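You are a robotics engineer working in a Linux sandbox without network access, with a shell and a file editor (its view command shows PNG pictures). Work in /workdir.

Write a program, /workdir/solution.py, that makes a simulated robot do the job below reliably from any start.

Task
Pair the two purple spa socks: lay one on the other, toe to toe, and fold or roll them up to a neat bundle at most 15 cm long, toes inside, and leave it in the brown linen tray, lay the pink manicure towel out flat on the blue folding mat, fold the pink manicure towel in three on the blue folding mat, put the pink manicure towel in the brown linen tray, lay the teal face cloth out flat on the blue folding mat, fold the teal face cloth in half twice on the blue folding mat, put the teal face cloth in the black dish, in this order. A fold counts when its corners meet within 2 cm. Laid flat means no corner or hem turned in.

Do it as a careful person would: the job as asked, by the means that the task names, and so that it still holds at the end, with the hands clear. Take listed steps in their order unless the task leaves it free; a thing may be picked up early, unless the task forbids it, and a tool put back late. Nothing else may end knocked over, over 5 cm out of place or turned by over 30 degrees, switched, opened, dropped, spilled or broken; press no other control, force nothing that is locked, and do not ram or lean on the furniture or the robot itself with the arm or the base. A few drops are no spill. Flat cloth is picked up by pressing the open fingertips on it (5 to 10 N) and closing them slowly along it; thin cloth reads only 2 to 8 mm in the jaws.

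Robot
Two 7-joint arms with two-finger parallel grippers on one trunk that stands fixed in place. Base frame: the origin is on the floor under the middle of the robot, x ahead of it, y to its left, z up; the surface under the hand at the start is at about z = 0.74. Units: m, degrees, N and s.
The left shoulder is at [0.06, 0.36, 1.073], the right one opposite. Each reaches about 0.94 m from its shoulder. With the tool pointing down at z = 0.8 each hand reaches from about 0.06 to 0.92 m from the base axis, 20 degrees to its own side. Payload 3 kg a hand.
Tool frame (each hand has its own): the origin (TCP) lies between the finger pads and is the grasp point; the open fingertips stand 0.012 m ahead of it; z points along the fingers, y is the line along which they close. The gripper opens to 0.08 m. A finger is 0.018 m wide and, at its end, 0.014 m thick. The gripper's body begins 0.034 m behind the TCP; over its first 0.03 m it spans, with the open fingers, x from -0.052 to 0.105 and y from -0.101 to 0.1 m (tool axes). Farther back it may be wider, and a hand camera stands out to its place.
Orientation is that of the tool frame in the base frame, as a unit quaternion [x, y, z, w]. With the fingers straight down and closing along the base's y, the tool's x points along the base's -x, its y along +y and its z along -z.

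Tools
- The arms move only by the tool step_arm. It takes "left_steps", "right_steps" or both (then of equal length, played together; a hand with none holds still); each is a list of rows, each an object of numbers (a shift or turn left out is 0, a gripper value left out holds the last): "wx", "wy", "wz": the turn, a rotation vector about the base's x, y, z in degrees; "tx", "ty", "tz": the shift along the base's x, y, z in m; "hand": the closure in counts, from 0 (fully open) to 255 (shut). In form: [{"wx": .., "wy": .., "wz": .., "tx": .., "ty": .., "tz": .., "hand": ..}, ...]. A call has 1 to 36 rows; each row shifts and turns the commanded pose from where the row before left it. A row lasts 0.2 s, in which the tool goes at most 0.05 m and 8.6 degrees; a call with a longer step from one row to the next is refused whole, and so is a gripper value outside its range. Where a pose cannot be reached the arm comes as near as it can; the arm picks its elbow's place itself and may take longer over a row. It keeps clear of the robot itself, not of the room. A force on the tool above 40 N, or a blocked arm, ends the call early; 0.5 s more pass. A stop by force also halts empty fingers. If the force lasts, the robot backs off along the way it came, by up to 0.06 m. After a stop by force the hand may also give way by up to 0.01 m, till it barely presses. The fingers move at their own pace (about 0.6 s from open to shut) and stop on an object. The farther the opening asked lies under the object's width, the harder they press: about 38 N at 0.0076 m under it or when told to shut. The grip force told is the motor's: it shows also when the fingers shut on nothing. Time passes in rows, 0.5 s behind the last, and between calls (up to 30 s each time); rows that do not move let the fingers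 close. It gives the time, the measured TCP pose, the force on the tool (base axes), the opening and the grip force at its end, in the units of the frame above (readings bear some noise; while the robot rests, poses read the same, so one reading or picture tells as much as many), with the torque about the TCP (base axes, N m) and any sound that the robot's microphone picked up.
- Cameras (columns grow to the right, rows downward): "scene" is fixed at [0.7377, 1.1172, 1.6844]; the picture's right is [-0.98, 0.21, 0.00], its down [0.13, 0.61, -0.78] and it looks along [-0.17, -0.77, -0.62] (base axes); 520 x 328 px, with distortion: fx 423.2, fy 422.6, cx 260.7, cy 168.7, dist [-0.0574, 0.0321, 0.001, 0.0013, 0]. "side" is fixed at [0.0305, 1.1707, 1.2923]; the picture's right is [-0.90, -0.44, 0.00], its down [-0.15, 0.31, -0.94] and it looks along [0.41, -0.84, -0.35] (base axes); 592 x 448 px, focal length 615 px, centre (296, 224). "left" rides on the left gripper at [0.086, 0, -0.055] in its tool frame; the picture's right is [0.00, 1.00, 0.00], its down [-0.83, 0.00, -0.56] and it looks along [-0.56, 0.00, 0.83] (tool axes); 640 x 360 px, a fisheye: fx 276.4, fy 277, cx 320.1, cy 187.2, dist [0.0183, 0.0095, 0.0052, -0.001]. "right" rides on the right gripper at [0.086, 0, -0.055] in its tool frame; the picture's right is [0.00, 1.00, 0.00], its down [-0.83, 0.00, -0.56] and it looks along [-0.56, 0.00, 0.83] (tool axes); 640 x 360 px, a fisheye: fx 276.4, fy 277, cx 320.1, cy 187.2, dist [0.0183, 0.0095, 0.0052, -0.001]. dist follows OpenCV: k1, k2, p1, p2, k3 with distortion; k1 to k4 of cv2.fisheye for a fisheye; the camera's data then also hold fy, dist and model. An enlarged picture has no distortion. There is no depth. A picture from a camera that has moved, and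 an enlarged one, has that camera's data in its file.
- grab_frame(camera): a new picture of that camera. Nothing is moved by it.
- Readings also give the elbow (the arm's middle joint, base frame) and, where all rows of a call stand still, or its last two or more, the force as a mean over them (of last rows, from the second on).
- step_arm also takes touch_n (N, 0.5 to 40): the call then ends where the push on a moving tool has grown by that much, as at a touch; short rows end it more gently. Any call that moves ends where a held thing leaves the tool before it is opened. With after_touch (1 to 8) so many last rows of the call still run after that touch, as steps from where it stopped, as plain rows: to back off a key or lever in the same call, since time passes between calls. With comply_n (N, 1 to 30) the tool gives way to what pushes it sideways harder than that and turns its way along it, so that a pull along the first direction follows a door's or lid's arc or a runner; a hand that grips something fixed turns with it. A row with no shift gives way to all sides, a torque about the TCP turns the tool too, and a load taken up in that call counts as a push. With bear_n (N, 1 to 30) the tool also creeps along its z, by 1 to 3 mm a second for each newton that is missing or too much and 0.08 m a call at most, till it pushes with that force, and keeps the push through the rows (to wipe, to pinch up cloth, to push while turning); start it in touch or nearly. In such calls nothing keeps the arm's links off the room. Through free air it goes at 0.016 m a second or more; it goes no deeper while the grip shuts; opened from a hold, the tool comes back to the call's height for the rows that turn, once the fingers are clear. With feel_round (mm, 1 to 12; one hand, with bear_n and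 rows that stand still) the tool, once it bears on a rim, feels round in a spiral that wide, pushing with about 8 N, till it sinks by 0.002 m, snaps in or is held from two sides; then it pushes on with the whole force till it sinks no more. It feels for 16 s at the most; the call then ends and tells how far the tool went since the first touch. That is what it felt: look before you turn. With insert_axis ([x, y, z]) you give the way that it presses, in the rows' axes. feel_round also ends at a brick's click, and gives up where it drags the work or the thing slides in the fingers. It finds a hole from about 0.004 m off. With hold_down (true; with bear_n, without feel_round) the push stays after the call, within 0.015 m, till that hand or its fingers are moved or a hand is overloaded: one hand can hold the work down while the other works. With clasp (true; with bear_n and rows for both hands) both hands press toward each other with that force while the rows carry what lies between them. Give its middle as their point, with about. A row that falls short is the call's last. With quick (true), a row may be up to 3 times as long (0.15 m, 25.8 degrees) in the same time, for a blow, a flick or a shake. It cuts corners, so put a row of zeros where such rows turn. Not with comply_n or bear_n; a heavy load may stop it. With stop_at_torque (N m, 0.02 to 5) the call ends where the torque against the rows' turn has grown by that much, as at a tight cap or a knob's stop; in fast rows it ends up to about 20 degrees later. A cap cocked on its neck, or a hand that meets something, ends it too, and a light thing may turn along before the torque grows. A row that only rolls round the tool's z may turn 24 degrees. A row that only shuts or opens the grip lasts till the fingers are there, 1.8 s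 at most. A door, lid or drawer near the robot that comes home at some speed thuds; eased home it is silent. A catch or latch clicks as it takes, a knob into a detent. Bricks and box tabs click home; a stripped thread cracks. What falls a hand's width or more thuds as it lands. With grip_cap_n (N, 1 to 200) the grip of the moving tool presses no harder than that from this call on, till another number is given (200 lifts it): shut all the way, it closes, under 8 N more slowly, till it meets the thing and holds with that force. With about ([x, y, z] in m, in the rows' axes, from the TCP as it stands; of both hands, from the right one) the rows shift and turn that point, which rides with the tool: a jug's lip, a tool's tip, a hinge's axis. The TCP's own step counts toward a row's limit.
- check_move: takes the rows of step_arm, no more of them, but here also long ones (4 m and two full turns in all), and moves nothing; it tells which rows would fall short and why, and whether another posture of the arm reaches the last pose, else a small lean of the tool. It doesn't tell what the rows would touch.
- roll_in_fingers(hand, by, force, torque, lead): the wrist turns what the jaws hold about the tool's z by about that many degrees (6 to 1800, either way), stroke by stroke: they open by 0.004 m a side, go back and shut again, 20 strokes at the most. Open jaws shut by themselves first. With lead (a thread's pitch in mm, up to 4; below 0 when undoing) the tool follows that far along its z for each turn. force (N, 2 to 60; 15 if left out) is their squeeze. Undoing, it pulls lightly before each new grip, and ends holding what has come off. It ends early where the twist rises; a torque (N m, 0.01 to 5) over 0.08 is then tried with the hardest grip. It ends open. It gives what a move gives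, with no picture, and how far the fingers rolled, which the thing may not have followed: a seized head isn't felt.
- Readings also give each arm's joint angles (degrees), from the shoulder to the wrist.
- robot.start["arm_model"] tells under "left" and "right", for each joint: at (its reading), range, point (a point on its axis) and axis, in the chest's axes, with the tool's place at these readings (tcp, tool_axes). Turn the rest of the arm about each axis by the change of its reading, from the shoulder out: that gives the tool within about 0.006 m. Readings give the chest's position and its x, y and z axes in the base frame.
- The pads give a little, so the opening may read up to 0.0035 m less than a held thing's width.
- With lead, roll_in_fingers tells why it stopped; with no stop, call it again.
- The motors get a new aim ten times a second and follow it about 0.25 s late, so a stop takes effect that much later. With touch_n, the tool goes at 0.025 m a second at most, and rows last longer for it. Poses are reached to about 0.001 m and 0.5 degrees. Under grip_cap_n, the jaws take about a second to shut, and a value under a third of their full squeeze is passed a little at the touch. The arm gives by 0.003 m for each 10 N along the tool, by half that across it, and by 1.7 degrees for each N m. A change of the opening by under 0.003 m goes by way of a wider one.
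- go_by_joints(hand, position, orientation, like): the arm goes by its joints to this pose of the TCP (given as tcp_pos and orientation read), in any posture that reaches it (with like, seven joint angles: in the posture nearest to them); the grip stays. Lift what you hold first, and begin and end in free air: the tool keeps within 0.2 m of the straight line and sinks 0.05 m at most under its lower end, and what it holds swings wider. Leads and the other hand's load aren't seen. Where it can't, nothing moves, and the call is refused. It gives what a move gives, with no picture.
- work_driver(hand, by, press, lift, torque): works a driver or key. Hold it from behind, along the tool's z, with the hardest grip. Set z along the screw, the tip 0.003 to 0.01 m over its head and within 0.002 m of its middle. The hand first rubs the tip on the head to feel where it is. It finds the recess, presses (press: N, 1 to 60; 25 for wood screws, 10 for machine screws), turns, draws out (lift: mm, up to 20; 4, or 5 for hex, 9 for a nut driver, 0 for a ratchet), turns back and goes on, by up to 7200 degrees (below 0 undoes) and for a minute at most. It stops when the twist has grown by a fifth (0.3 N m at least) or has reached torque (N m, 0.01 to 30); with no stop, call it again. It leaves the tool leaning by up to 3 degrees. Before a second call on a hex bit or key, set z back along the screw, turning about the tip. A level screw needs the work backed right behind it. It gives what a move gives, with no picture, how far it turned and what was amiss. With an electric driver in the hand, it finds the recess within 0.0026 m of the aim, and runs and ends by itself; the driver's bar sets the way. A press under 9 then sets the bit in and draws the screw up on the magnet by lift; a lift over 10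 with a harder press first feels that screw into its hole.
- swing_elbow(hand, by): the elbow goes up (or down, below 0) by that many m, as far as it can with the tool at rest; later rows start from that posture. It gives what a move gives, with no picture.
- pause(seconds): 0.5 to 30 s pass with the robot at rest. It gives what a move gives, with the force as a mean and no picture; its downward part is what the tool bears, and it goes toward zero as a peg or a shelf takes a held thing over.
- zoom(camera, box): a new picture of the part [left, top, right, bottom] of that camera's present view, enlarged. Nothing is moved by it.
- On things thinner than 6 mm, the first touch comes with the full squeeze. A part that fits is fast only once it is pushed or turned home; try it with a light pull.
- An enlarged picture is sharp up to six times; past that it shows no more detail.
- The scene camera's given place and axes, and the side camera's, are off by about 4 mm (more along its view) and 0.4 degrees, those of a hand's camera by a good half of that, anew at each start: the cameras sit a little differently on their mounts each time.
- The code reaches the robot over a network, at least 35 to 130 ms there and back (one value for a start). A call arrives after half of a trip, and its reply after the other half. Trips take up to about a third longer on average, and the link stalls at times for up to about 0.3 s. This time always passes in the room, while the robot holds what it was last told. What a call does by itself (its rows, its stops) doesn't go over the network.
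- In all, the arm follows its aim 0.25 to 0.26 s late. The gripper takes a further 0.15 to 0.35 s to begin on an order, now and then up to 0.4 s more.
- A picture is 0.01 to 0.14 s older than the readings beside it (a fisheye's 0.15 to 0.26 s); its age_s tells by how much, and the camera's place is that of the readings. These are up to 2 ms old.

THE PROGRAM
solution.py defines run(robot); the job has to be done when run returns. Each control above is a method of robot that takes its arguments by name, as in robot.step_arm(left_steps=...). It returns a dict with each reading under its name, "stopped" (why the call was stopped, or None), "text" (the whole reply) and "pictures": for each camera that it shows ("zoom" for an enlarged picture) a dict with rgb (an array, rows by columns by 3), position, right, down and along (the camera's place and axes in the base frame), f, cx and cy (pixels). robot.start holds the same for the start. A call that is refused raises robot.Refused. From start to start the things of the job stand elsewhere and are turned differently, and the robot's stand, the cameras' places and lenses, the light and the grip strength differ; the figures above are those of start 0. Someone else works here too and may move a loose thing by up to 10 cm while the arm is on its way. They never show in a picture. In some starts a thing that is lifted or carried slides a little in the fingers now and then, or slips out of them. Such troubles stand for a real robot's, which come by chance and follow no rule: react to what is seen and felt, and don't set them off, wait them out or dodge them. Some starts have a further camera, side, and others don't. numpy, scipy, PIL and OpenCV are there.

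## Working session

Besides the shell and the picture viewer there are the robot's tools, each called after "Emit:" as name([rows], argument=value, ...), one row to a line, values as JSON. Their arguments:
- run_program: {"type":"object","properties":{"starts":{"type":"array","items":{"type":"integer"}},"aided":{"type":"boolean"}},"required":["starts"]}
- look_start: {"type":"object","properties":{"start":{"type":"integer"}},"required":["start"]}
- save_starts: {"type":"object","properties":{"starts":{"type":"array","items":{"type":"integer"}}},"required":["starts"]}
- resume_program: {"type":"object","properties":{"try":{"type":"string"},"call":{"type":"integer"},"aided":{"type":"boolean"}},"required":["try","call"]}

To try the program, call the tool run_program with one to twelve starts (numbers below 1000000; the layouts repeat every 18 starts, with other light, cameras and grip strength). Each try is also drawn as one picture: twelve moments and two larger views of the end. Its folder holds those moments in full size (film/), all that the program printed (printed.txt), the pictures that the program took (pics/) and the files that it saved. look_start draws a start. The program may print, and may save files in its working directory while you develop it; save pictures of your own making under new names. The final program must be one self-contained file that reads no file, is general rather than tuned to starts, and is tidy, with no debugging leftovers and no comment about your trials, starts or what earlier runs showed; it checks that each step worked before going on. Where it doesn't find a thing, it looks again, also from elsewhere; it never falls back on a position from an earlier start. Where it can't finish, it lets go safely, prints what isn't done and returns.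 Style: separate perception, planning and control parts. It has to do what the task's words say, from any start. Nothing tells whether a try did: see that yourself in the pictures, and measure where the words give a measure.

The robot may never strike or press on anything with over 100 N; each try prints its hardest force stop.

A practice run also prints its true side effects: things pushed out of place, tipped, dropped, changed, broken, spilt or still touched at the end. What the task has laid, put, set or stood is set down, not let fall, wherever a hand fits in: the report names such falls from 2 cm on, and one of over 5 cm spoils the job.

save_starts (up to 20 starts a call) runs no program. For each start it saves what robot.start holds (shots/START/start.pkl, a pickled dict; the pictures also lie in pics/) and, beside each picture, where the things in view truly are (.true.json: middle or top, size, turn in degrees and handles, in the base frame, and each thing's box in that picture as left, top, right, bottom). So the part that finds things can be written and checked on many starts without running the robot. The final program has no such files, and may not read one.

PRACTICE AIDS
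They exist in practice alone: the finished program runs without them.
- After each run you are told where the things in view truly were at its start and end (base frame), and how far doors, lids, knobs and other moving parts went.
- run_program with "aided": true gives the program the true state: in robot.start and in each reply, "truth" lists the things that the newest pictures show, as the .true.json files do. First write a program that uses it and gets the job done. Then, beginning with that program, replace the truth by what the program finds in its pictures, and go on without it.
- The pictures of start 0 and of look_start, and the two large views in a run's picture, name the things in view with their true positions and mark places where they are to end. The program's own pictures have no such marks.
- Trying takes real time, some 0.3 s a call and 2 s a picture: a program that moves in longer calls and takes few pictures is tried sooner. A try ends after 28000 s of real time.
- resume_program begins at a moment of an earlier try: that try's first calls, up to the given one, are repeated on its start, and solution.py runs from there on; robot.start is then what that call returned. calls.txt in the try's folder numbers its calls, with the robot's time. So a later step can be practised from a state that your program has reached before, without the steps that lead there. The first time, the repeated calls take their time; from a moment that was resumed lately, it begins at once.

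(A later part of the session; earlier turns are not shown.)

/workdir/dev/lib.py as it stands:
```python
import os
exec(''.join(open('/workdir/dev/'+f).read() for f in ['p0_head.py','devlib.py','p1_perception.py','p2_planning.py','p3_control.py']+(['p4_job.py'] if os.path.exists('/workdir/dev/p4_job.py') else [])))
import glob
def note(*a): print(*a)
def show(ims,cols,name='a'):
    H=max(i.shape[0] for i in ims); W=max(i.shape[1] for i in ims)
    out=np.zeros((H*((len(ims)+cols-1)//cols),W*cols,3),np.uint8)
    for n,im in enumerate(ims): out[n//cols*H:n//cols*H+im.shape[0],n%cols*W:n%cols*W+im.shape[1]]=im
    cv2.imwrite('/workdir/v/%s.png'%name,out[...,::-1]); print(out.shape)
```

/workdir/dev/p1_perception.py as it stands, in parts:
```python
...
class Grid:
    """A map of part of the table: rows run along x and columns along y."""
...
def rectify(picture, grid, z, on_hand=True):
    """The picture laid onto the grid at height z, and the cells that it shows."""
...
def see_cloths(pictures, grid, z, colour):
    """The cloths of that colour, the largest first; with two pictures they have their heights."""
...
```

View /workdir/v/a.png

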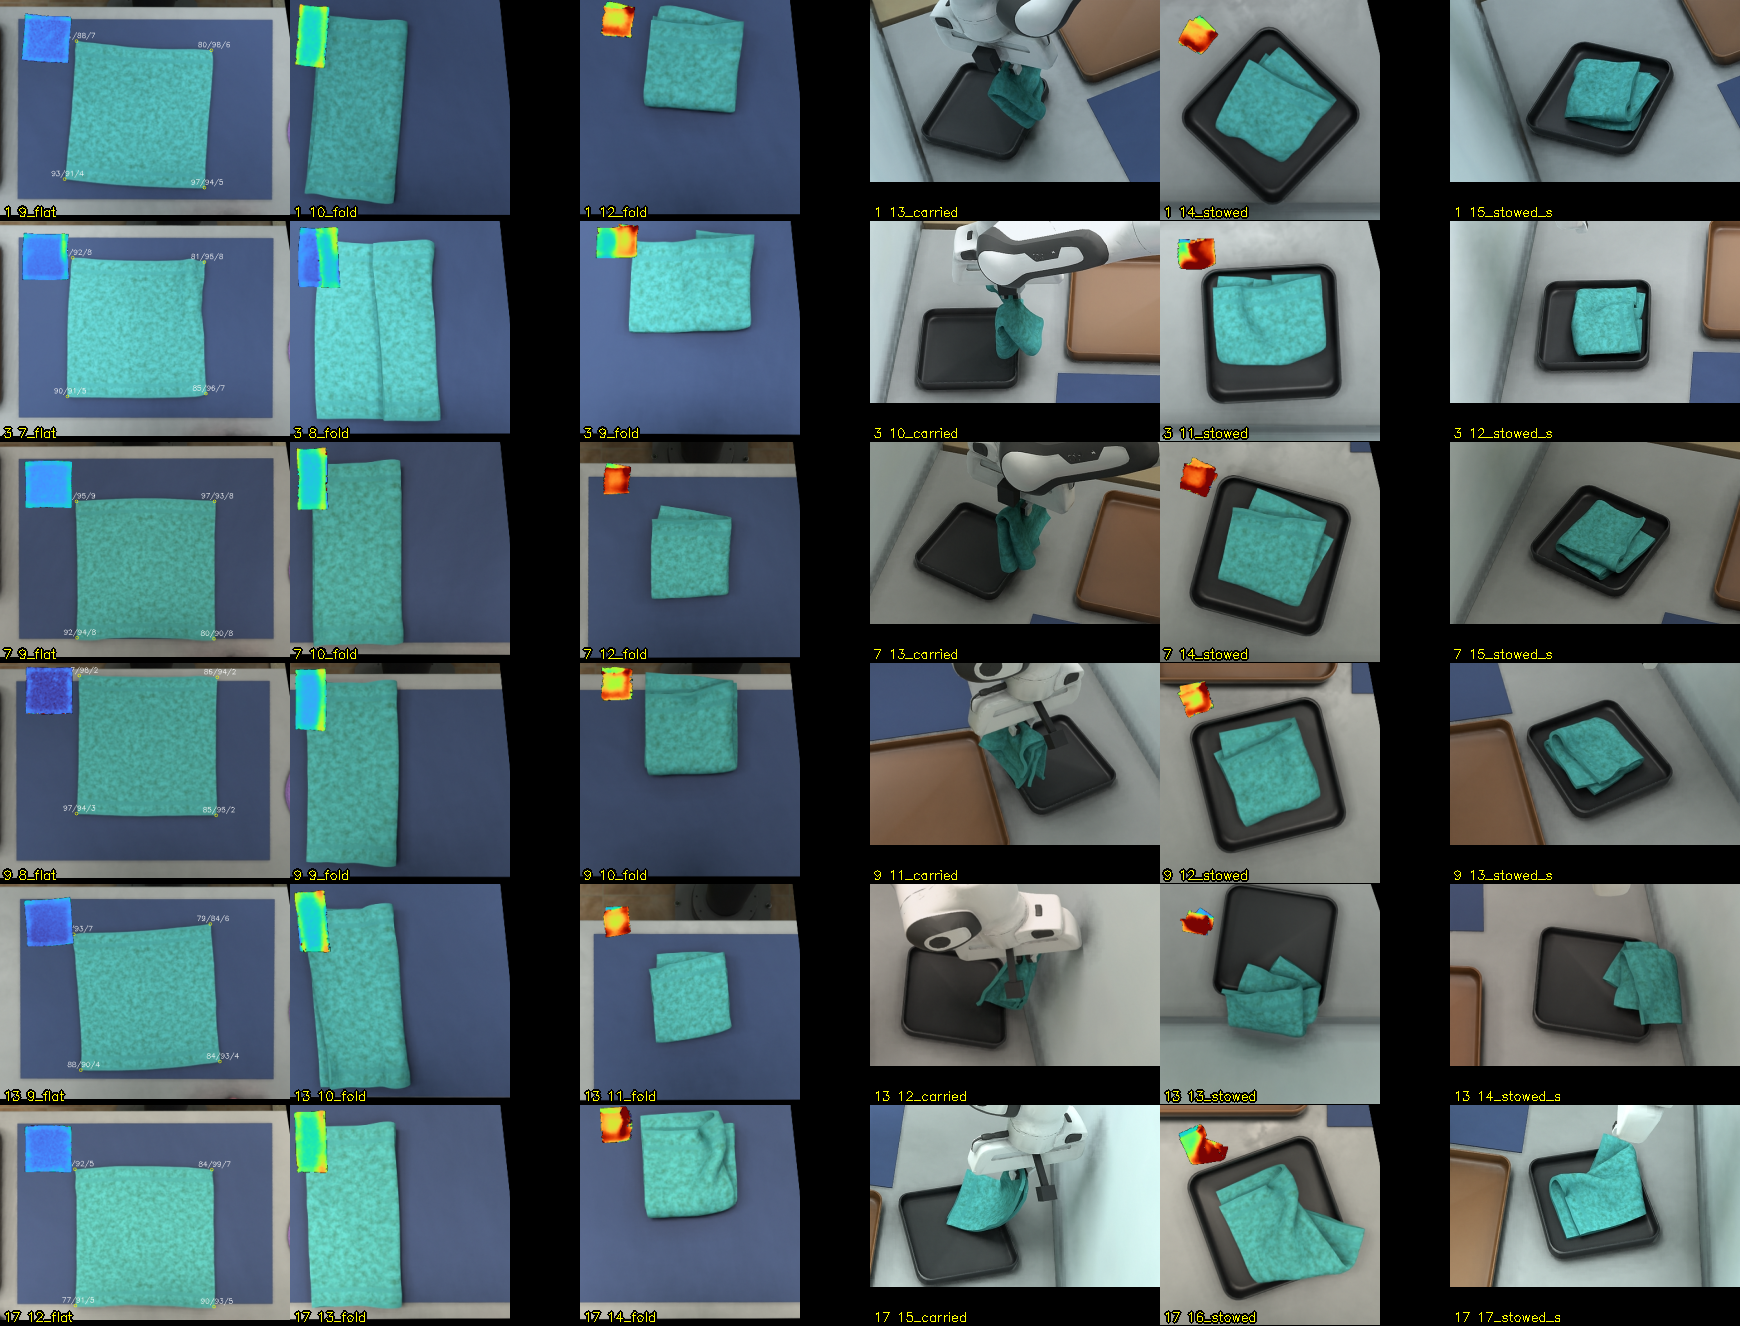

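```bash
cd /workdir && python3 - <<'E'
import sys; sys.path.insert(0,'dev')
from lib import *
ims=[]
for s in (1,7,9,13):
    F=sorted(glob.glob('runs/011_start%d/d*_teal.pkl'%s))[-3:]
    mid=None
    for n,f in enumerate(F):
        p,m,h,z=pickle.load(open(f,'rb'))
        if n==0: c=see_cloths(p,Grid(m,np.array(h),0.001),z,'teal')[0]; mid=c.shape.centre-[0.04,0]
        if n==2: mid=m
        g=Grid(mid,np.array([0.11,0.11]),0.0005); rgb,_=rectify(p[0],g,0.755); ims.append(np.uint8(np.clip(rgb*1.3,0,255)))
show([ims[i] for i in (0,3,6,9,1,4,7,10,2,5,8,11)],4)
E
grep -h "flat \[\|fold \[" runs/011_start{1,7,9,13}/log.txt | cut -c1-90; grep -h "no option\|check left hand" runs/011_start{1,7,12}/log.txt | cut -c1-220; grep -h -B2 -A3 "stopped.*the arm" runs/011_start{3,13}/log.txt | cut -c1-200 | head -30
```

```text
(1320, 1760, 3)
[218|1086s] flat [ 0.583  0.079  0.325  0.098  0.31  -0.157  0.567 -0.178]
[247|1236s] fold [ 0.583 -0.05   0.317 -0.028  0.308 -0.157  0.566 -0.177] [0.267 0.129 0.
[273|1369s] fold [ 0.447 -0.04   0.315 -0.025  0.287 -0.153  0.436 -0.174] [0.132 0.131 0.
[225|1175s] flat [ 0.646  0.15   0.386  0.15   0.386 -0.109  0.645 -0.106]
[252|1311s] fold [ 0.648  0.024  0.381  0.022  0.388 -0.108  0.649 -0.106] [0.13  0.267 0.
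[281|1412s] fold [ 0.513  0.019  0.378  0.026  0.358 -0.106  0.521 -0.116] [0.135 0.133 0.
[191|856s] flat [ 0.515  0.103  0.257  0.102  0.255 -0.153  0.513 -0.156]
[219|984s] fold [ 0.52  -0.03   0.251 -0.029  0.255 -0.162  0.512 -0.161] [0.131 0.27  0.1
[240|1105s] fold [ 0.383 -0.028  0.25  -0.028  0.237 -0.161  0.388 -0.162] [0.135 0.132 0.
[220|993s] flat [ 0.615  0.059  0.357  0.043  0.374 -0.213  0.631 -0.196]
[245|1137s] fold [ 0.629 -0.063  0.363 -0.088  0.373 -0.218  0.63  -0.191] [0.128 0.267 0.
[273|1287s] fold [ 0.474 -0.076  0.336 -0.088  0.342 -0.214  0.498 -0.209] [0.135 0.138 0.
[247|1239s] check left hand would fall short: row 8 (row 8: the arm would meet the other arm; short by 0.04 m and 0.0 degrees; another posture of the arm reaches the last pose)
[247|1239s] no option
[252|1313s] check left hand would fall short: row 4 (row 4: the arm would meet the other arm; short by 0.03 m and 20.0 degrees; another posture of the arm reaches the last pose)
[252|1313s] no option
[100|618s] check left hand would fall short: row 8 (row 8: the arm would meet the other arm; short by 0.103 m and 0.0 degrees; another posture of the arm reaches the last pose)
[100|618s] no option
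[105|637s] no option
[110|661s] check left hand would fall short: row 7, 8 (row 7: the arm would meet the other arm; short by 0.004 m and 0.0 degrees; another posture of the arm reaches the last pose)
[110|661s] no option
[198|1046s] pic 7 flat
[198|1046s] flat [ 0.558 -0.018  0.304 -0.024  0.301 -0.27   0.559 -0.277]
[209|1101s] stopped: stopped in row 3 (right hand): the arm was blocked (upper arm on the other arm); the commanded pose is now the measured one
[210|1115s] stopped: stopped in row 2 (right hand): the arm was blocked (upper arm on the other arm); the commanded pose is now the measured one
[212|1130s] pinch {'left': (0.7635, 0.0072, 18.3, 10.0), 'right': (0.7602, 0.0045, 26.7, 5.6)}
[213|1149s] stopped: stopped in row 6 (left hand): the arm was blocked (arm near the other arm); the commanded pose is now the measured one
[213|1149s] folded [(0.0067, -0.4), (0.0043, -0.2)]
[226|1205s] pic 8 fold
[226|1205s] fold [ 0.561 -0.091  0.299 -0.103  0.302 -0.267  0.556 -0.273] [0.182 0.262 0.164 0.254] 0.0047 [0.745 0.75  0.758 0.762]
--
[196|858s] pic 8 two88
[206|903s] pinch {'left': (0.7608, 0.0042, 29.2, 7.5), 'right': (0.7593, 0.0041, 29.1, 9.0)}
[207|910s] stopped: stopped in row 2 (left hand): the arm was blocked (forearm on the other arm); the commanded pose is now the measured one
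[208|915s] stopped: stopped in row 1 (left hand): the arm was blocked (forearm on the other arm); the commanded pose is now the measured one
[208|915s] taut False True 0.229
[208|917s] check left hand would fall short: row 7 (row 7: the arm would meet the other arm; short by 0.059 m and 10.0 degrees; another posture of the arm reaches the last pose)
[208|920s] check left hand would fall short: row 7 (row 7: the arm would meet the other arm; short by 0.012 m and 2.0 degrees; no clear posture reaches the last pose from here; it does with the tool t
[208|926s] check left hand would fall short: row 1 (row 1: the arm would meet the other arm; short by 0.088 m and 21.0 degrees; another posture of the arm reaches the last pose)
right hand would fall short: row 2, 3, 
[209|931s] stopped: stopped in row 1 (left hand): the arm was blocked (forearm on the other arm); the commanded pose is now the measured one
[210|937s] stopped: stopped in row 1 (left hand): the arm was blocked (forearm on the other arm); the commanded pose is now the measured one
[210|937s] laid ('air', 0.028, 18) -88 -180 [-0.  1.] [(0.0042, 0.6), (0.0041, 0.2)]
[210|944s] stopped: stopped in row 1 (left hand): the arm was blocked (forearm on the other arm); the commanded pose is now the measured one
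[220|993s] shape [0.255 0.259 0.257 0.257] stray 0.0040 area 1.06 [0.745 0.748 0.751]
[220|993s] pic 9 flat
[220|993s] flat [ 0.615  0.059  0.357  0.043  0.374 -0.213  0.631 -0.196]
```

View /workdir/v/a.png

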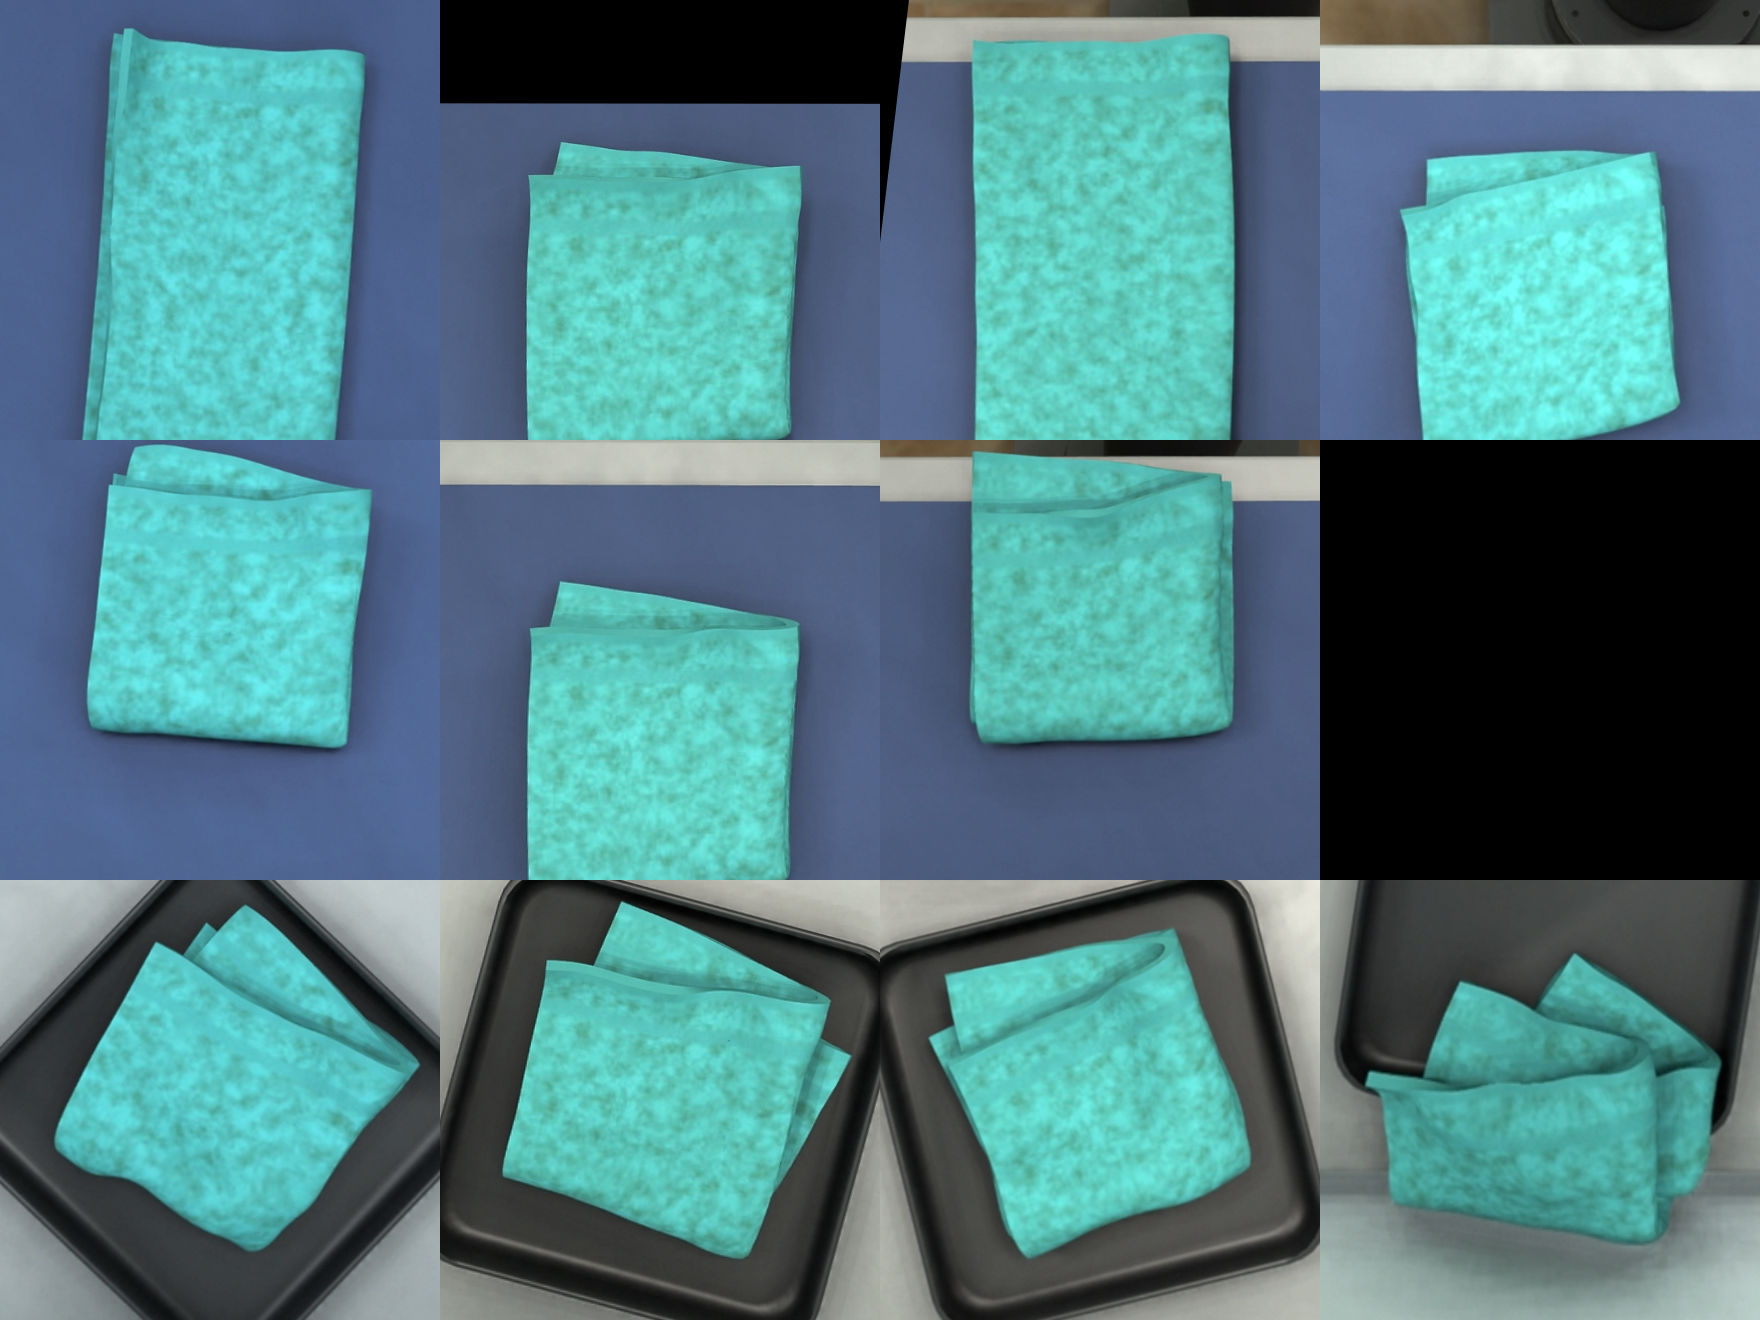

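```bash
cd /workdir && python3 - <<'E'
import json
d=json.load(open('shots/0/pics/000_scene.true.json'))
print([k for k in d])
for t in d['things'][:7]: print(t)
E
ls runs/011_start7 | head -80 | tr '\n' ' '; head -c 600 runs/011_start7/calls.txt; cat runs/011_start7/printed.txt | head
```

```text
['time_s', 'things']
{'name': 'brown linen tray', 'top': [0.469, -0.494, 0.744], 'size': [0.274, 0.304], 'yaw': 6.0}
{'name': 'purple spa sock', 'centre': [0.521, 0.444, 0.743], 'corners': [[0.362, 0.427, 0.746], [0.708, 0.47, 0.743], [0.67, 0.528, 0.747], [0.347, 0.481, 0.745]], 'top_z': 0.752, 'box': [222, 255, 355, 314]}
{'name': 'purple spa sock', 'centre': [0.52, 0.319, 0.743], 'corners': [[0.36, 0.31, 0.745], [0.707, 0.335, 0.743], [0.673, 0.395, 0.747], [0.348, 0.365, 0.745]], 'top_z': 0.752, 'box': [216, 224, 340, 273]}
{'name': 'pink manicure towel', 'centre': [0.761, 0.143, 0.763], 'corners': [[0.702, 0.048, 0.75], [0.88, 0.208, 0.752], [0.844, 0.254, 0.743], [0.69, 0.196, 0.746]], 'top_z': 0.807, 'box': [152, 187, 216, 246]}
{'name': 'blue folding mat', 'top': [0.48, -0.03, 0.743], 'size': [0.48, 0.34], 'yaw': -90.0}
{'name': 'teal face cloth', 'centre': [0.805, -0.108, 0.759], 'corners': [[0.799, -0.193, 0.744], [0.894, -0.038, 0.764], [0.861, -0.001, 0.756], [0.718, -0.184, 0.753]], 'top_z': 0.792, 'box': [146, 147, 198, 191]}
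{'name': 'black dish', 'top': [0.798, -0.37, 0.744], 'size': [0.184, 0.184], 'yaw': 60.0}
calls.txt d001_teal.pkl d002_teal.pkl d003_teal.pkl d004_teal.pkl d005_teal.pkl d006_teal.pkl d007_teal.pkl d008_teal.pkl d009_teal.pkl d010_teal.pkl d011_teal.pkl d012_teal.pkl d013_teal.pkl d014_over.pkl d015_teal.pkl d016_purple.pkl d017_purple.pkl d018_purple.pkl film film.png log.txt m001_two10.png m002_two13.png m003_two16.png m004_stroke.png m005_two104.png m006_two102.png m007_two104.png m008_stroke.png m009_flat.png m010_fold.png m011_missed.png m012_fold.png m013_carried.png m014_stowed.png m015_stowed_s.png m016_step1.png m017_pair.png pics printed.txt solution.py 1 2.2 s step_arm
2 2.2 s zoom
3 4.0 s step_arm
4 4.1 s zoom
5 4.5 s check_move
6 8.0 s step_arm
7 9.0 s step_arm
8 10.8 s step_arm
9 12.4 s step_arm
10 14.0 s step_arm
11 16.3 s step_arm
12 17.2 s step_arm
13 19.6 s step_arm
14 25.6 s step_arm
15 25.7 s check_move
16 27.1 s step_arm
17 29.9 s step_arm
18 31.4 s step_arm
19 32.4 s step_arm
20 33.4 s step_arm
21 38.1 s step_arm
22 38.2 s zoom
23 40.0 s step_arm
24 40.1 s zoom
25 40.9 s check_move
26 44.4 s step_arm
27 45.4 s step_arm
28 47.2 s step_arm
29 48.8 s step_arm
30 50.5 s step_arm
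31 52.1 s step_arm
32 53.3 s step_arm
33 53.4 s check_mo
```

```bash
cd /workdir/dev && wc -l *.py build.sh && cat build.sh && cat p0_head.py && cat p1_perception.py
```

```text
    72 base0.py
    13 cam.py
    39 devlib.py
    19 e1.py
    35 e2.py
    41 e3.py
    66 e4.py
    21 e5.py
    20 e6.py
   151 e7.py
   180 e8.py
   239 e9.py
     9 elook.py
     9 lib.py
    37 mock.py
    15 mont.py
    59 p0_head.py
   336 p1_perception.py
   227 p2_planning.py
   199 p3_control.py
     8 r7.py
    14 r8.py
    21 r9.py
    19 rows.py
    21 t1.py
     7 t2.py
    14 t3.py
    11 t4.py
     2 build.sh
  1904 total
#!/bin/bash
cd /workdir/dev; cat p0_head.py devlib.py p1_perception.py p2_planning.py p3_control.py $(ls p4_job.py 2>/dev/null) "$@" > ../solution.py; python3 -m py_compile ../solution.py && date
"""Pairs and bundles two socks, and flattens, folds and stows a towel and a face cloth.

The file has four parts: perception (pictures to shapes on the table), planning (shapes to
grips and paths), control (grips and paths to robot calls) and the job that ties them together.
Lengths are in metres and angles in degrees, in the base frame.
"""
from dataclasses import dataclass, replace

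import cv2
import numpy as np
from scipy.spatial.transform import Rotation

cv2.setNumThreads(1)

HANDS = ("left", "right")
SIDE = {"left": 1.0, "right": -1.0}
OTHER = {"left": "right", "right": "left"}
SHOULDER = {"left": np.array([0.06, 0.36, 1.073]), "right": np.array([0.06, -0.36, 1.073])}
TABLE_Z = 0.74
MAT_Z = 0.743
FINGERTIP = 0.012           # how far the fingertips stand ahead of the TCP
FULL_OPENING = 0.08
CAMERA_IN_TOOL = np.array([0.086, 0.0, -0.055])
CAMERA_AXES_IN_TOOL = np.array([[0.0, 1.0, 0.0], [-0.8274, 0.0, -0.5617], [-0.5617, 0.0, 0.8274]])


def unit(v):
    v = np.asarray(v, float)
    return v / (np.linalg.norm(v) + 1e-12)


def dist(a, b):
    return float(np.linalg.norm(np.asarray(a, float) - np.asarray(b, float)))


def heading(v):
    return float(np.degrees(np.arctan2(v[1], v[0])))


def direction(angle):
    return np.array([np.cos(np.radians(angle)), np.sin(np.radians(angle))])


def perp(v):
    return np.array([-v[1], v[0]])


def cross(a, b):
    return a[..., 0] * b[..., 1] - a[..., 1] * b[..., 0]


def wrap(angle, middle=0.0, period=360.0):
    return (angle - middle + period / 2) % period - period / 2 + middle


def at(xy, z):
    return np.array([xy[0], xy[1], z], float)


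# ======================================================================== perception

# Hue range, least saturation and least brightness of each coloured thing.
COLOURS = {
    "purple": (243, 305, 0.18, 0.10),
    "pink": (312, 372, 0.14, 0.20),
    "teal": (155, 196, 0.36, 0.08),
    "blue": (208, 236, 0.27, 0.12),
    "brown": (13, 33, 0.24, 0.12),
}


def project(picture, points):
    """Pixel columns and rows at which a picture shows base-frame points."""
    d = points - picture["position"]
    x, y, z = d @ picture["right"], d @ picture["down"], d @ picture["along"]
    k = picture.get("dist")
    if picture.get("model") == "fisheye":
        r = np.hypot(x, y) + 1e-9
        t = np.arctan2(r, z)
        t2 = t * t
        scale = t * (1 + t2 * (k[0] + t2 * (k[1] + t2 * (k[2] + t2 * k[3])))) / r
        u, v = x * scale, y * scale
    else:
        z = np.maximum(z, 1e-3)
        u, v = x / z, y / z
        if k is not None:
            r2 = u * u + v * v
            scale = 1 + r2 * (k[0] + r2 * (k[1] + r2 * k[4]))
            u, v = (u * scale + 2 * k[2] * u * v + k[3] * (r2 + 2 * u * u),
                    v * scale + k[2] * (r2 + 2 * v * v) + 2 * k[3] * u * v)
    return u * picture["f"] + picture["cx"], v * picture.get("fy", picture["f"]) + picture["cy"]


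def clear_of_fingers(picture, points):
    """Which points a hand camera sees past its own open fingers."""
    d = points - picture["position"]
    x, y, z = d @ picture["right"], d @ picture["down"], d @ picture["along"]
    return (z > 0.3 * np.abs(x)) & ((y < 0.24 * z) | ((np.abs(x) < 0.3 * z) & (y < 0.6 * z)))


class Grid:
    """A map of part of the table: rows run along x and columns along y."""

    def __init__(self, middle, half, cell):
        self.cell = cell
        self.origin = np.asarray(middle, float)[:2] - half
        self.shape = tuple(int(n) for n in np.round(2 * np.ones(2) * half / cell))

    def points(self, z):
        rows, cols = np.indices(self.shape, dtype=np.float32)
        return np.dstack([self.origin[0] + rows * self.cell, self.origin[1] + cols * self.cell, z + 0 * rows])

    def to_world(self, col_row):
        return np.asarray(col_row, float)[..., ::-1] * self.cell + self.origin

    def to_cell(self, xy):
        return ((np.asarray(xy, float) - self.origin) / self.cell)[..., ::-1]

    def sample(self, layer, xy):
        cells = np.round(self.to_cell(xy)).astype(int)
        return layer[np.clip(cells[..., 1], 0, self.shape[0] - 1), np.clip(cells[..., 0], 0, self.shape[1] - 1)]


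def rectify(picture, grid, z, on_hand=True):
    """The picture laid onto the grid at height z, and the cells that it shows."""
    points = grid.points(z)
    u, v = project(picture, points)
    rows, cols = picture["rgb"].shape[:2]
    seen = (u >= 0) & (u <= cols - 1) & (v >= 0) & (v <= rows - 1)
    if on_hand:
        seen &= clear_of_fingers(picture, points)
    rgb = cv2.remap(picture["rgb"], u.astype(np.float32), v.astype(np.float32), cv2.INTER_LINEAR)
    return rgb, seen


def colour_mask(rgb, colour):
    hue, sat, val = cv2.split(cv2.cvtColor(cv2.GaussianBlur(rgb, (3, 3), 0).astype(np.float32) / 255,
                                           cv2.COLOR_RGB2HSV))
    low, high, least_sat, least_val = COLOURS[colour]
    return ((hue - low) % 360 <= high - low) & (sat >= least_sat) & (val >= least_val)


def disc(radius):
    return cv2.getStructuringElement(cv2.MORPH_ELLIPSE, (2 * radius + 1, 2 * radius + 1))


def blobs(mask, grid, least_area):
    """Filled connected parts of a mask, the largest first."""
    mask = cv2.morphologyEx(mask.astype(np.uint8), cv2.MORPH_OPEN, disc(1))
    mask = cv2.morphologyEx(mask, cv2.MORPH_CLOSE, disc(1))
    contours = cv2.findContours(mask, cv2.RETR_EXTERNAL, cv2.CHAIN_APPROX_NONE)[0]
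    shapes = [Shape(grid, c) for c in contours if cv2.contourArea(c) * grid.cell ** 2 >= least_area]
    return sorted(shapes, key=lambda shape: -shape.area)


class Shape:
    """The outline of a thing seen from above, with its tightest rectangle."""

    def __init__(self, grid, contour):
        self.grid = grid
        self.mask = cv2.drawContours(np.zeros(grid.shape, np.uint8), [contour], -1, 1, -1)
        moments = cv2.moments(contour)
        self.area = moments["m00"] * grid.cell ** 2
        self.middle = grid.to_world([moments["m10"] / moments["m00"], moments["m01"] / moments["m00"]])
        outline = grid.to_world(contour[:, 0])
        if cross(outline, np.roll(outline, -1, 0)).sum() < 0:
            outline = outline[::-1]
        self.outline = resample(outline, 0.001)
        self.box = grid.to_world(cv2.boxPoints(cv2.minAreaRect(contour)))
        a, b = self.box[1] - self.box[0], self.box[2] - self.box[1]
        a, b = sorted((a, b), key=lambda side: -np.linalg.norm(side))
        self.length, self.width, self.axis = np.linalg.norm(a), np.linalg.norm(b), unit(a)
        self.centre = self.box.mean(0)


def resample(loop, step):
    """A closed line smoothed a little and cut into equal steps."""
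    loop = sum(np.roll(loop, k, 0) for k in (-1, 0, 1)) / 3
    loop = np.vstack([loop, loop[:1]])
    run = np.r_[0, np.cumsum(np.linalg.norm(np.diff(loop, axis=0), axis=1))]
    s = np.arange(0, run[-1], step)
    return np.c_[np.interp(s, run, loop[:, 0]), np.interp(s, run, loop[:, 1])]


def grain(rgb, mask):
    """The fine pattern of the cloth inside the mask, free of its outline and of the lighting."""
    weight = cv2.erode(mask.astype(np.uint8), disc(1)).astype(np.float32)
    light = np.log(rgb.astype(np.float32).sum(2) + 30)
    fine, coarse = (cv2.GaussianBlur(light * weight, (0, 0), s) / (cv2.GaussianBlur(weight, (0, 0), s) + 1e-4)
                    for s in (0.7, 3.0))
    return np.tanh((fine - coarse) / 0.04) * weight


class Cloth:
    """A cloth seen from two places: its outline, and how high its top lies at each point."""

    def __init__(self, shape, rgb, eye, z, heights, whole):
        self.shape, self.rgb, self.eye, self.z, self.heights, self.whole = shape, rgb, eye, z, heights, whole

    def height_near(self, xy, radius=0.008):
        col, row = np.round(self.shape.grid.to_cell(xy)).astype(int)
        n = int(radius / self.shape.grid.cell)
        patch = self.heights[max(row - n, 0):row + n + 1, max(col - n, 0):col + n + 1]
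        return float(np.nanmedian(patch)) if np.isfinite(patch).any() else self.z

    def true_place(self, xy, z):
        """Where a point of the map really is if it lies at height z."""
        return self.eye[:2] + (xy - self.eye[:2]) * (self.eye[2] - z) / (self.eye[2] - self.z)


def stereo_heights(grid, z, eyes, patterns, levels):
    """For each cell of the first view, the level at which the second view agrees with it best."""
    def blur(a):
        return cv2.GaussianBlur(a, (0, 0), 3.0)

    costs = []
    for level in levels:
        first, second = ((eye[2] - level) / (eye[2] - z) for eye in eyes)
        a, b = (grid.to_cell(eye[:2]) for eye in eyes)
        shift = b + (a * (1 - first) - b) / second
        warp = np.float32([[first / second, 0, shift[0]], [0, first / second, shift[1]]])
        moved = cv2.warpAffine(patterns[1], warp, grid.shape[::-1], flags=cv2.INTER_LINEAR | cv2.WARP_INVERSE_MAP)
        costs.append(blur((patterns[0] - moved) ** 2) / (blur(patterns[0] ** 2 + moved ** 2) + 1e-4))
    costs = np.array(costs)
    best = np.clip(costs.argmin(0), 1, len(levels) - 2)
    below, here, above = (np.take_along_axis(costs, (best + k)[None], 0)[0] for k in (-1, 0, 1))
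    between = np.clip(0.5 * (below - above) / (below + above - 2 * here + 1e-6), -1, 1)
    return np.where(here < 0.45, levels[best] + between * (levels[1] - levels[0]), np.nan)


def see_cloths(pictures, grid, z, colour):
    """The cloths of that colour, the largest first; with two pictures they have their heights."""
    views = [rectify(picture, grid, z) for picture in pictures]
    masks = [colour_mask(rgb, colour) & seen for rgb, seen in views]
    eyes = [picture["position"] for picture in pictures]
    heights = np.full(grid.shape, np.nan)
    if len(pictures) > 1 and masks[0].any():
        patterns = [grain(rgb, mask) for (rgb, _), mask in zip(views, masks)]
        heights = stereo_heights(grid, z, eyes, patterns, np.arange(TABLE_Z - 0.008, TABLE_Z + 0.08, 0.002))
    inside = cv2.erode(views[0][1].astype(np.uint8), disc(3), borderValue=0)
    return [Cloth(shape, views[0][0], eyes[0], z, np.where(shape.mask, heights, np.nan), not (shape.mask > inside).any())
            for shape in blobs(masks[0], grid, 0.002)]


@dataclass
class Corner:
    """A point of the outline that may be a corner of the cloth."""
    point: np.ndarray
    on_map: np.ndarray
    edges: tuple        # unit vectors along the outline, ahead and behind
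    angle: float
    height: float
    likeness: float     # 0 to 1: square, sharp, straight-edged and lying low

    @property
    def inward(self):
        return unit(self.edges[0] + self.edges[1])


def fit_line(points):
    middle = points.mean(0)
    _, spread, axes = np.linalg.svd(points - middle, full_matrices=False)
    along = axes[0] * np.sign(axes[0] @ (points[-1] - points[0]))
    return middle, along, spread[1] / np.sqrt(len(points))


def meet(p, u, q, v):
    return p + u * cross(q - p, v) / cross(u, v)


def turn_between(a, b):
    return np.degrees(np.arctan2(cross(a, b), (a * b).sum(-1)))


def find_corners(cloth):
    """The jutting points of a cloth's outline, rated by how much they look like its corners."""
    outline = cloth.shape.outline
    count = len(outline)
    angles = turn_between(np.roll(outline, -14, 0) - outline, np.roll(outline, 14, 0) - outline) % 360
    corners, taken = [], []
    for i in np.argsort(angles):
        if angles[i] > 140:
            break
        if any(min(abs(i - j), count - abs(i - j)) < 18 for j in taken):
            continue
        taken.append(i)
        (p, u, bend_u), (q, v, bend_v) = (fit_line(outline[(i + sign * np.arange(4, 24)) % count]) for sign in (1, -1))
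        angle = turn_between(u, v) % 360
        if not 5 < angle < 160:
            continue
        tip = meet(p, u, q, v)
        blunt = np.linalg.norm(outline - tip, axis=1).min()
        point = tip if blunt < 0.004 else outline[i]
        height = cloth.height_near(point + 0.014 * unit(u + v))
        doubt = (((angle - 93) / 14) ** 2 + (max(0, blunt - 0.0012) / 0.0015) ** 2
                 + ((bend_u + bend_v) / 0.0012) ** 2 + min(2.0, (max(0, height - MAT_Z - 0.009) / 0.010) ** 2))
        corners.append(Corner(cloth.true_place(point, height), point, (u, v), angle, height, float(np.exp(-doubt / 2))))
    return corners


@dataclass
class Outline:
    """A four-sided cloth: its corners in turn, and how far the outline strays from them."""
    corners: np.ndarray
    stray: float

    @property
    def sides(self):
        return np.linalg.norm(np.roll(self.corners, -1, 0) - self.corners, axis=1)

    @property
    def middle(self):
        return self.corners.mean(0)

    def facing(self, way):
        """The corners, beginning with the two that end the side which faces that way."""
        outward = (self.corners + np.roll(self.corners, -1, 0)) / 2 - self.middle
        return np.roll(self.corners, -int(np.argmax([unit(o) @ way for o in outward])), 0)


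def gap_to_side(points, a, b):
    share = np.clip((points - a) @ (b - a) / ((b - a) @ (b - a)), 0, 1)
    return np.linalg.norm(points - a - share[:, None] * (b - a), axis=1), share


def fit_outline(shape):
    """The four straight sides that follow a shape's outline best."""
    points = shape.outline
    corners = shape.box if cross(shape.box[1] - shape.box[0], shape.box[2] - shape.box[1]) > 0 else shape.box[::-1]
    for _ in range(3):
        gaps, shares = map(np.array, zip(*(gap_to_side(points, corners[i], corners[(i + 1) % 4]) for i in range(4))))
        lines = []
        for i in range(4):
            own = points[(gaps.argmin(0) == i) & (np.abs(shares[i] - 0.5) < 0.44)]
            if len(own) < 20:
                return Outline(corners, 1.0)
            lines.append(fit_line(own)[:2])
        if any(abs(cross(lines[i - 1][1], lines[i][1])) < 0.5 for i in range(4)):
            return Outline(corners, 1.0)
        corners = np.array([meet(*lines[i - 1], *lines[i]) for i in range(4)])
    missing = max(np.linalg.norm(points - corner, axis=1).min() for corner in corners)
    return Outline(corners, float(max(gaps.min(0).max(), 0.7 * missing)))


@dataclass
class Sock:
    """A sock lying stretched out: three points of its middle line."""
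    toe: np.ndarray
    heel: np.ndarray
    cuff: np.ndarray
    shape: Shape

    @property
    def foot(self):
        return unit(self.toe - self.heel)

    @property
    def leg(self):
        return unit(self.cuff - self.heel)

    @property
    def bend(self):
        """Which way the sock bends, +1 or -1; it changes when the sock is turned over."""
        return np.sign(cross(self.foot, self.leg))

    def turned_round(self):
        return Sock(self.cuff, self.heel, self.toe, self.shape)


def fit_sock(shape):
    """The sock that a shape shows, or None if it is not one straight foot and one straight leg."""
    if not 0.30 < shape.length < 0.42:
        return None
    points = shape.grid.to_world(np.argwhere(shape.mask)[:, ::-1])
    tips = shape.outline[::4]
    spans = np.linalg.norm(tips[:, None] - tips[None], axis=2)
    a, b = tips[list(np.unravel_index(spans.argmax(), spans.shape))]
    share = (points - a) @ (b - a) / spans.max() ** 2
    limbs = []
    for shares in (np.arange(0.40, 0.17, -0.02), np.arange(0.60, 0.83, 0.02)):
        middles = np.array([points[np.abs(share - s) < 0.01].mean(0) for s in shares])
        limbs.append(fit_line(middles))
    if max(limb[2] for limb in limbs) > 0.004 or not 20 < abs(turn_between(limbs[0][1], -limbs[1][1])) < 80:
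        return None
    heel = meet(*limbs[0][:2], *limbs[1][:2])
    ends, taper = [], []
    for _, along, _ in limbs:
        run = (points - heel) @ along
        ends.append(heel + along * np.percentile(run, 99.8))
        last, before = (np.count_nonzero(np.abs(run - run.max() + d) < 0.008) for d in (0.012, 0.06))
        taper.append(last / max(before, 1))
    toe = int(np.argmin(taper))
    return Sock(ends[toe], heel, ends[1 - toe], shape)
```

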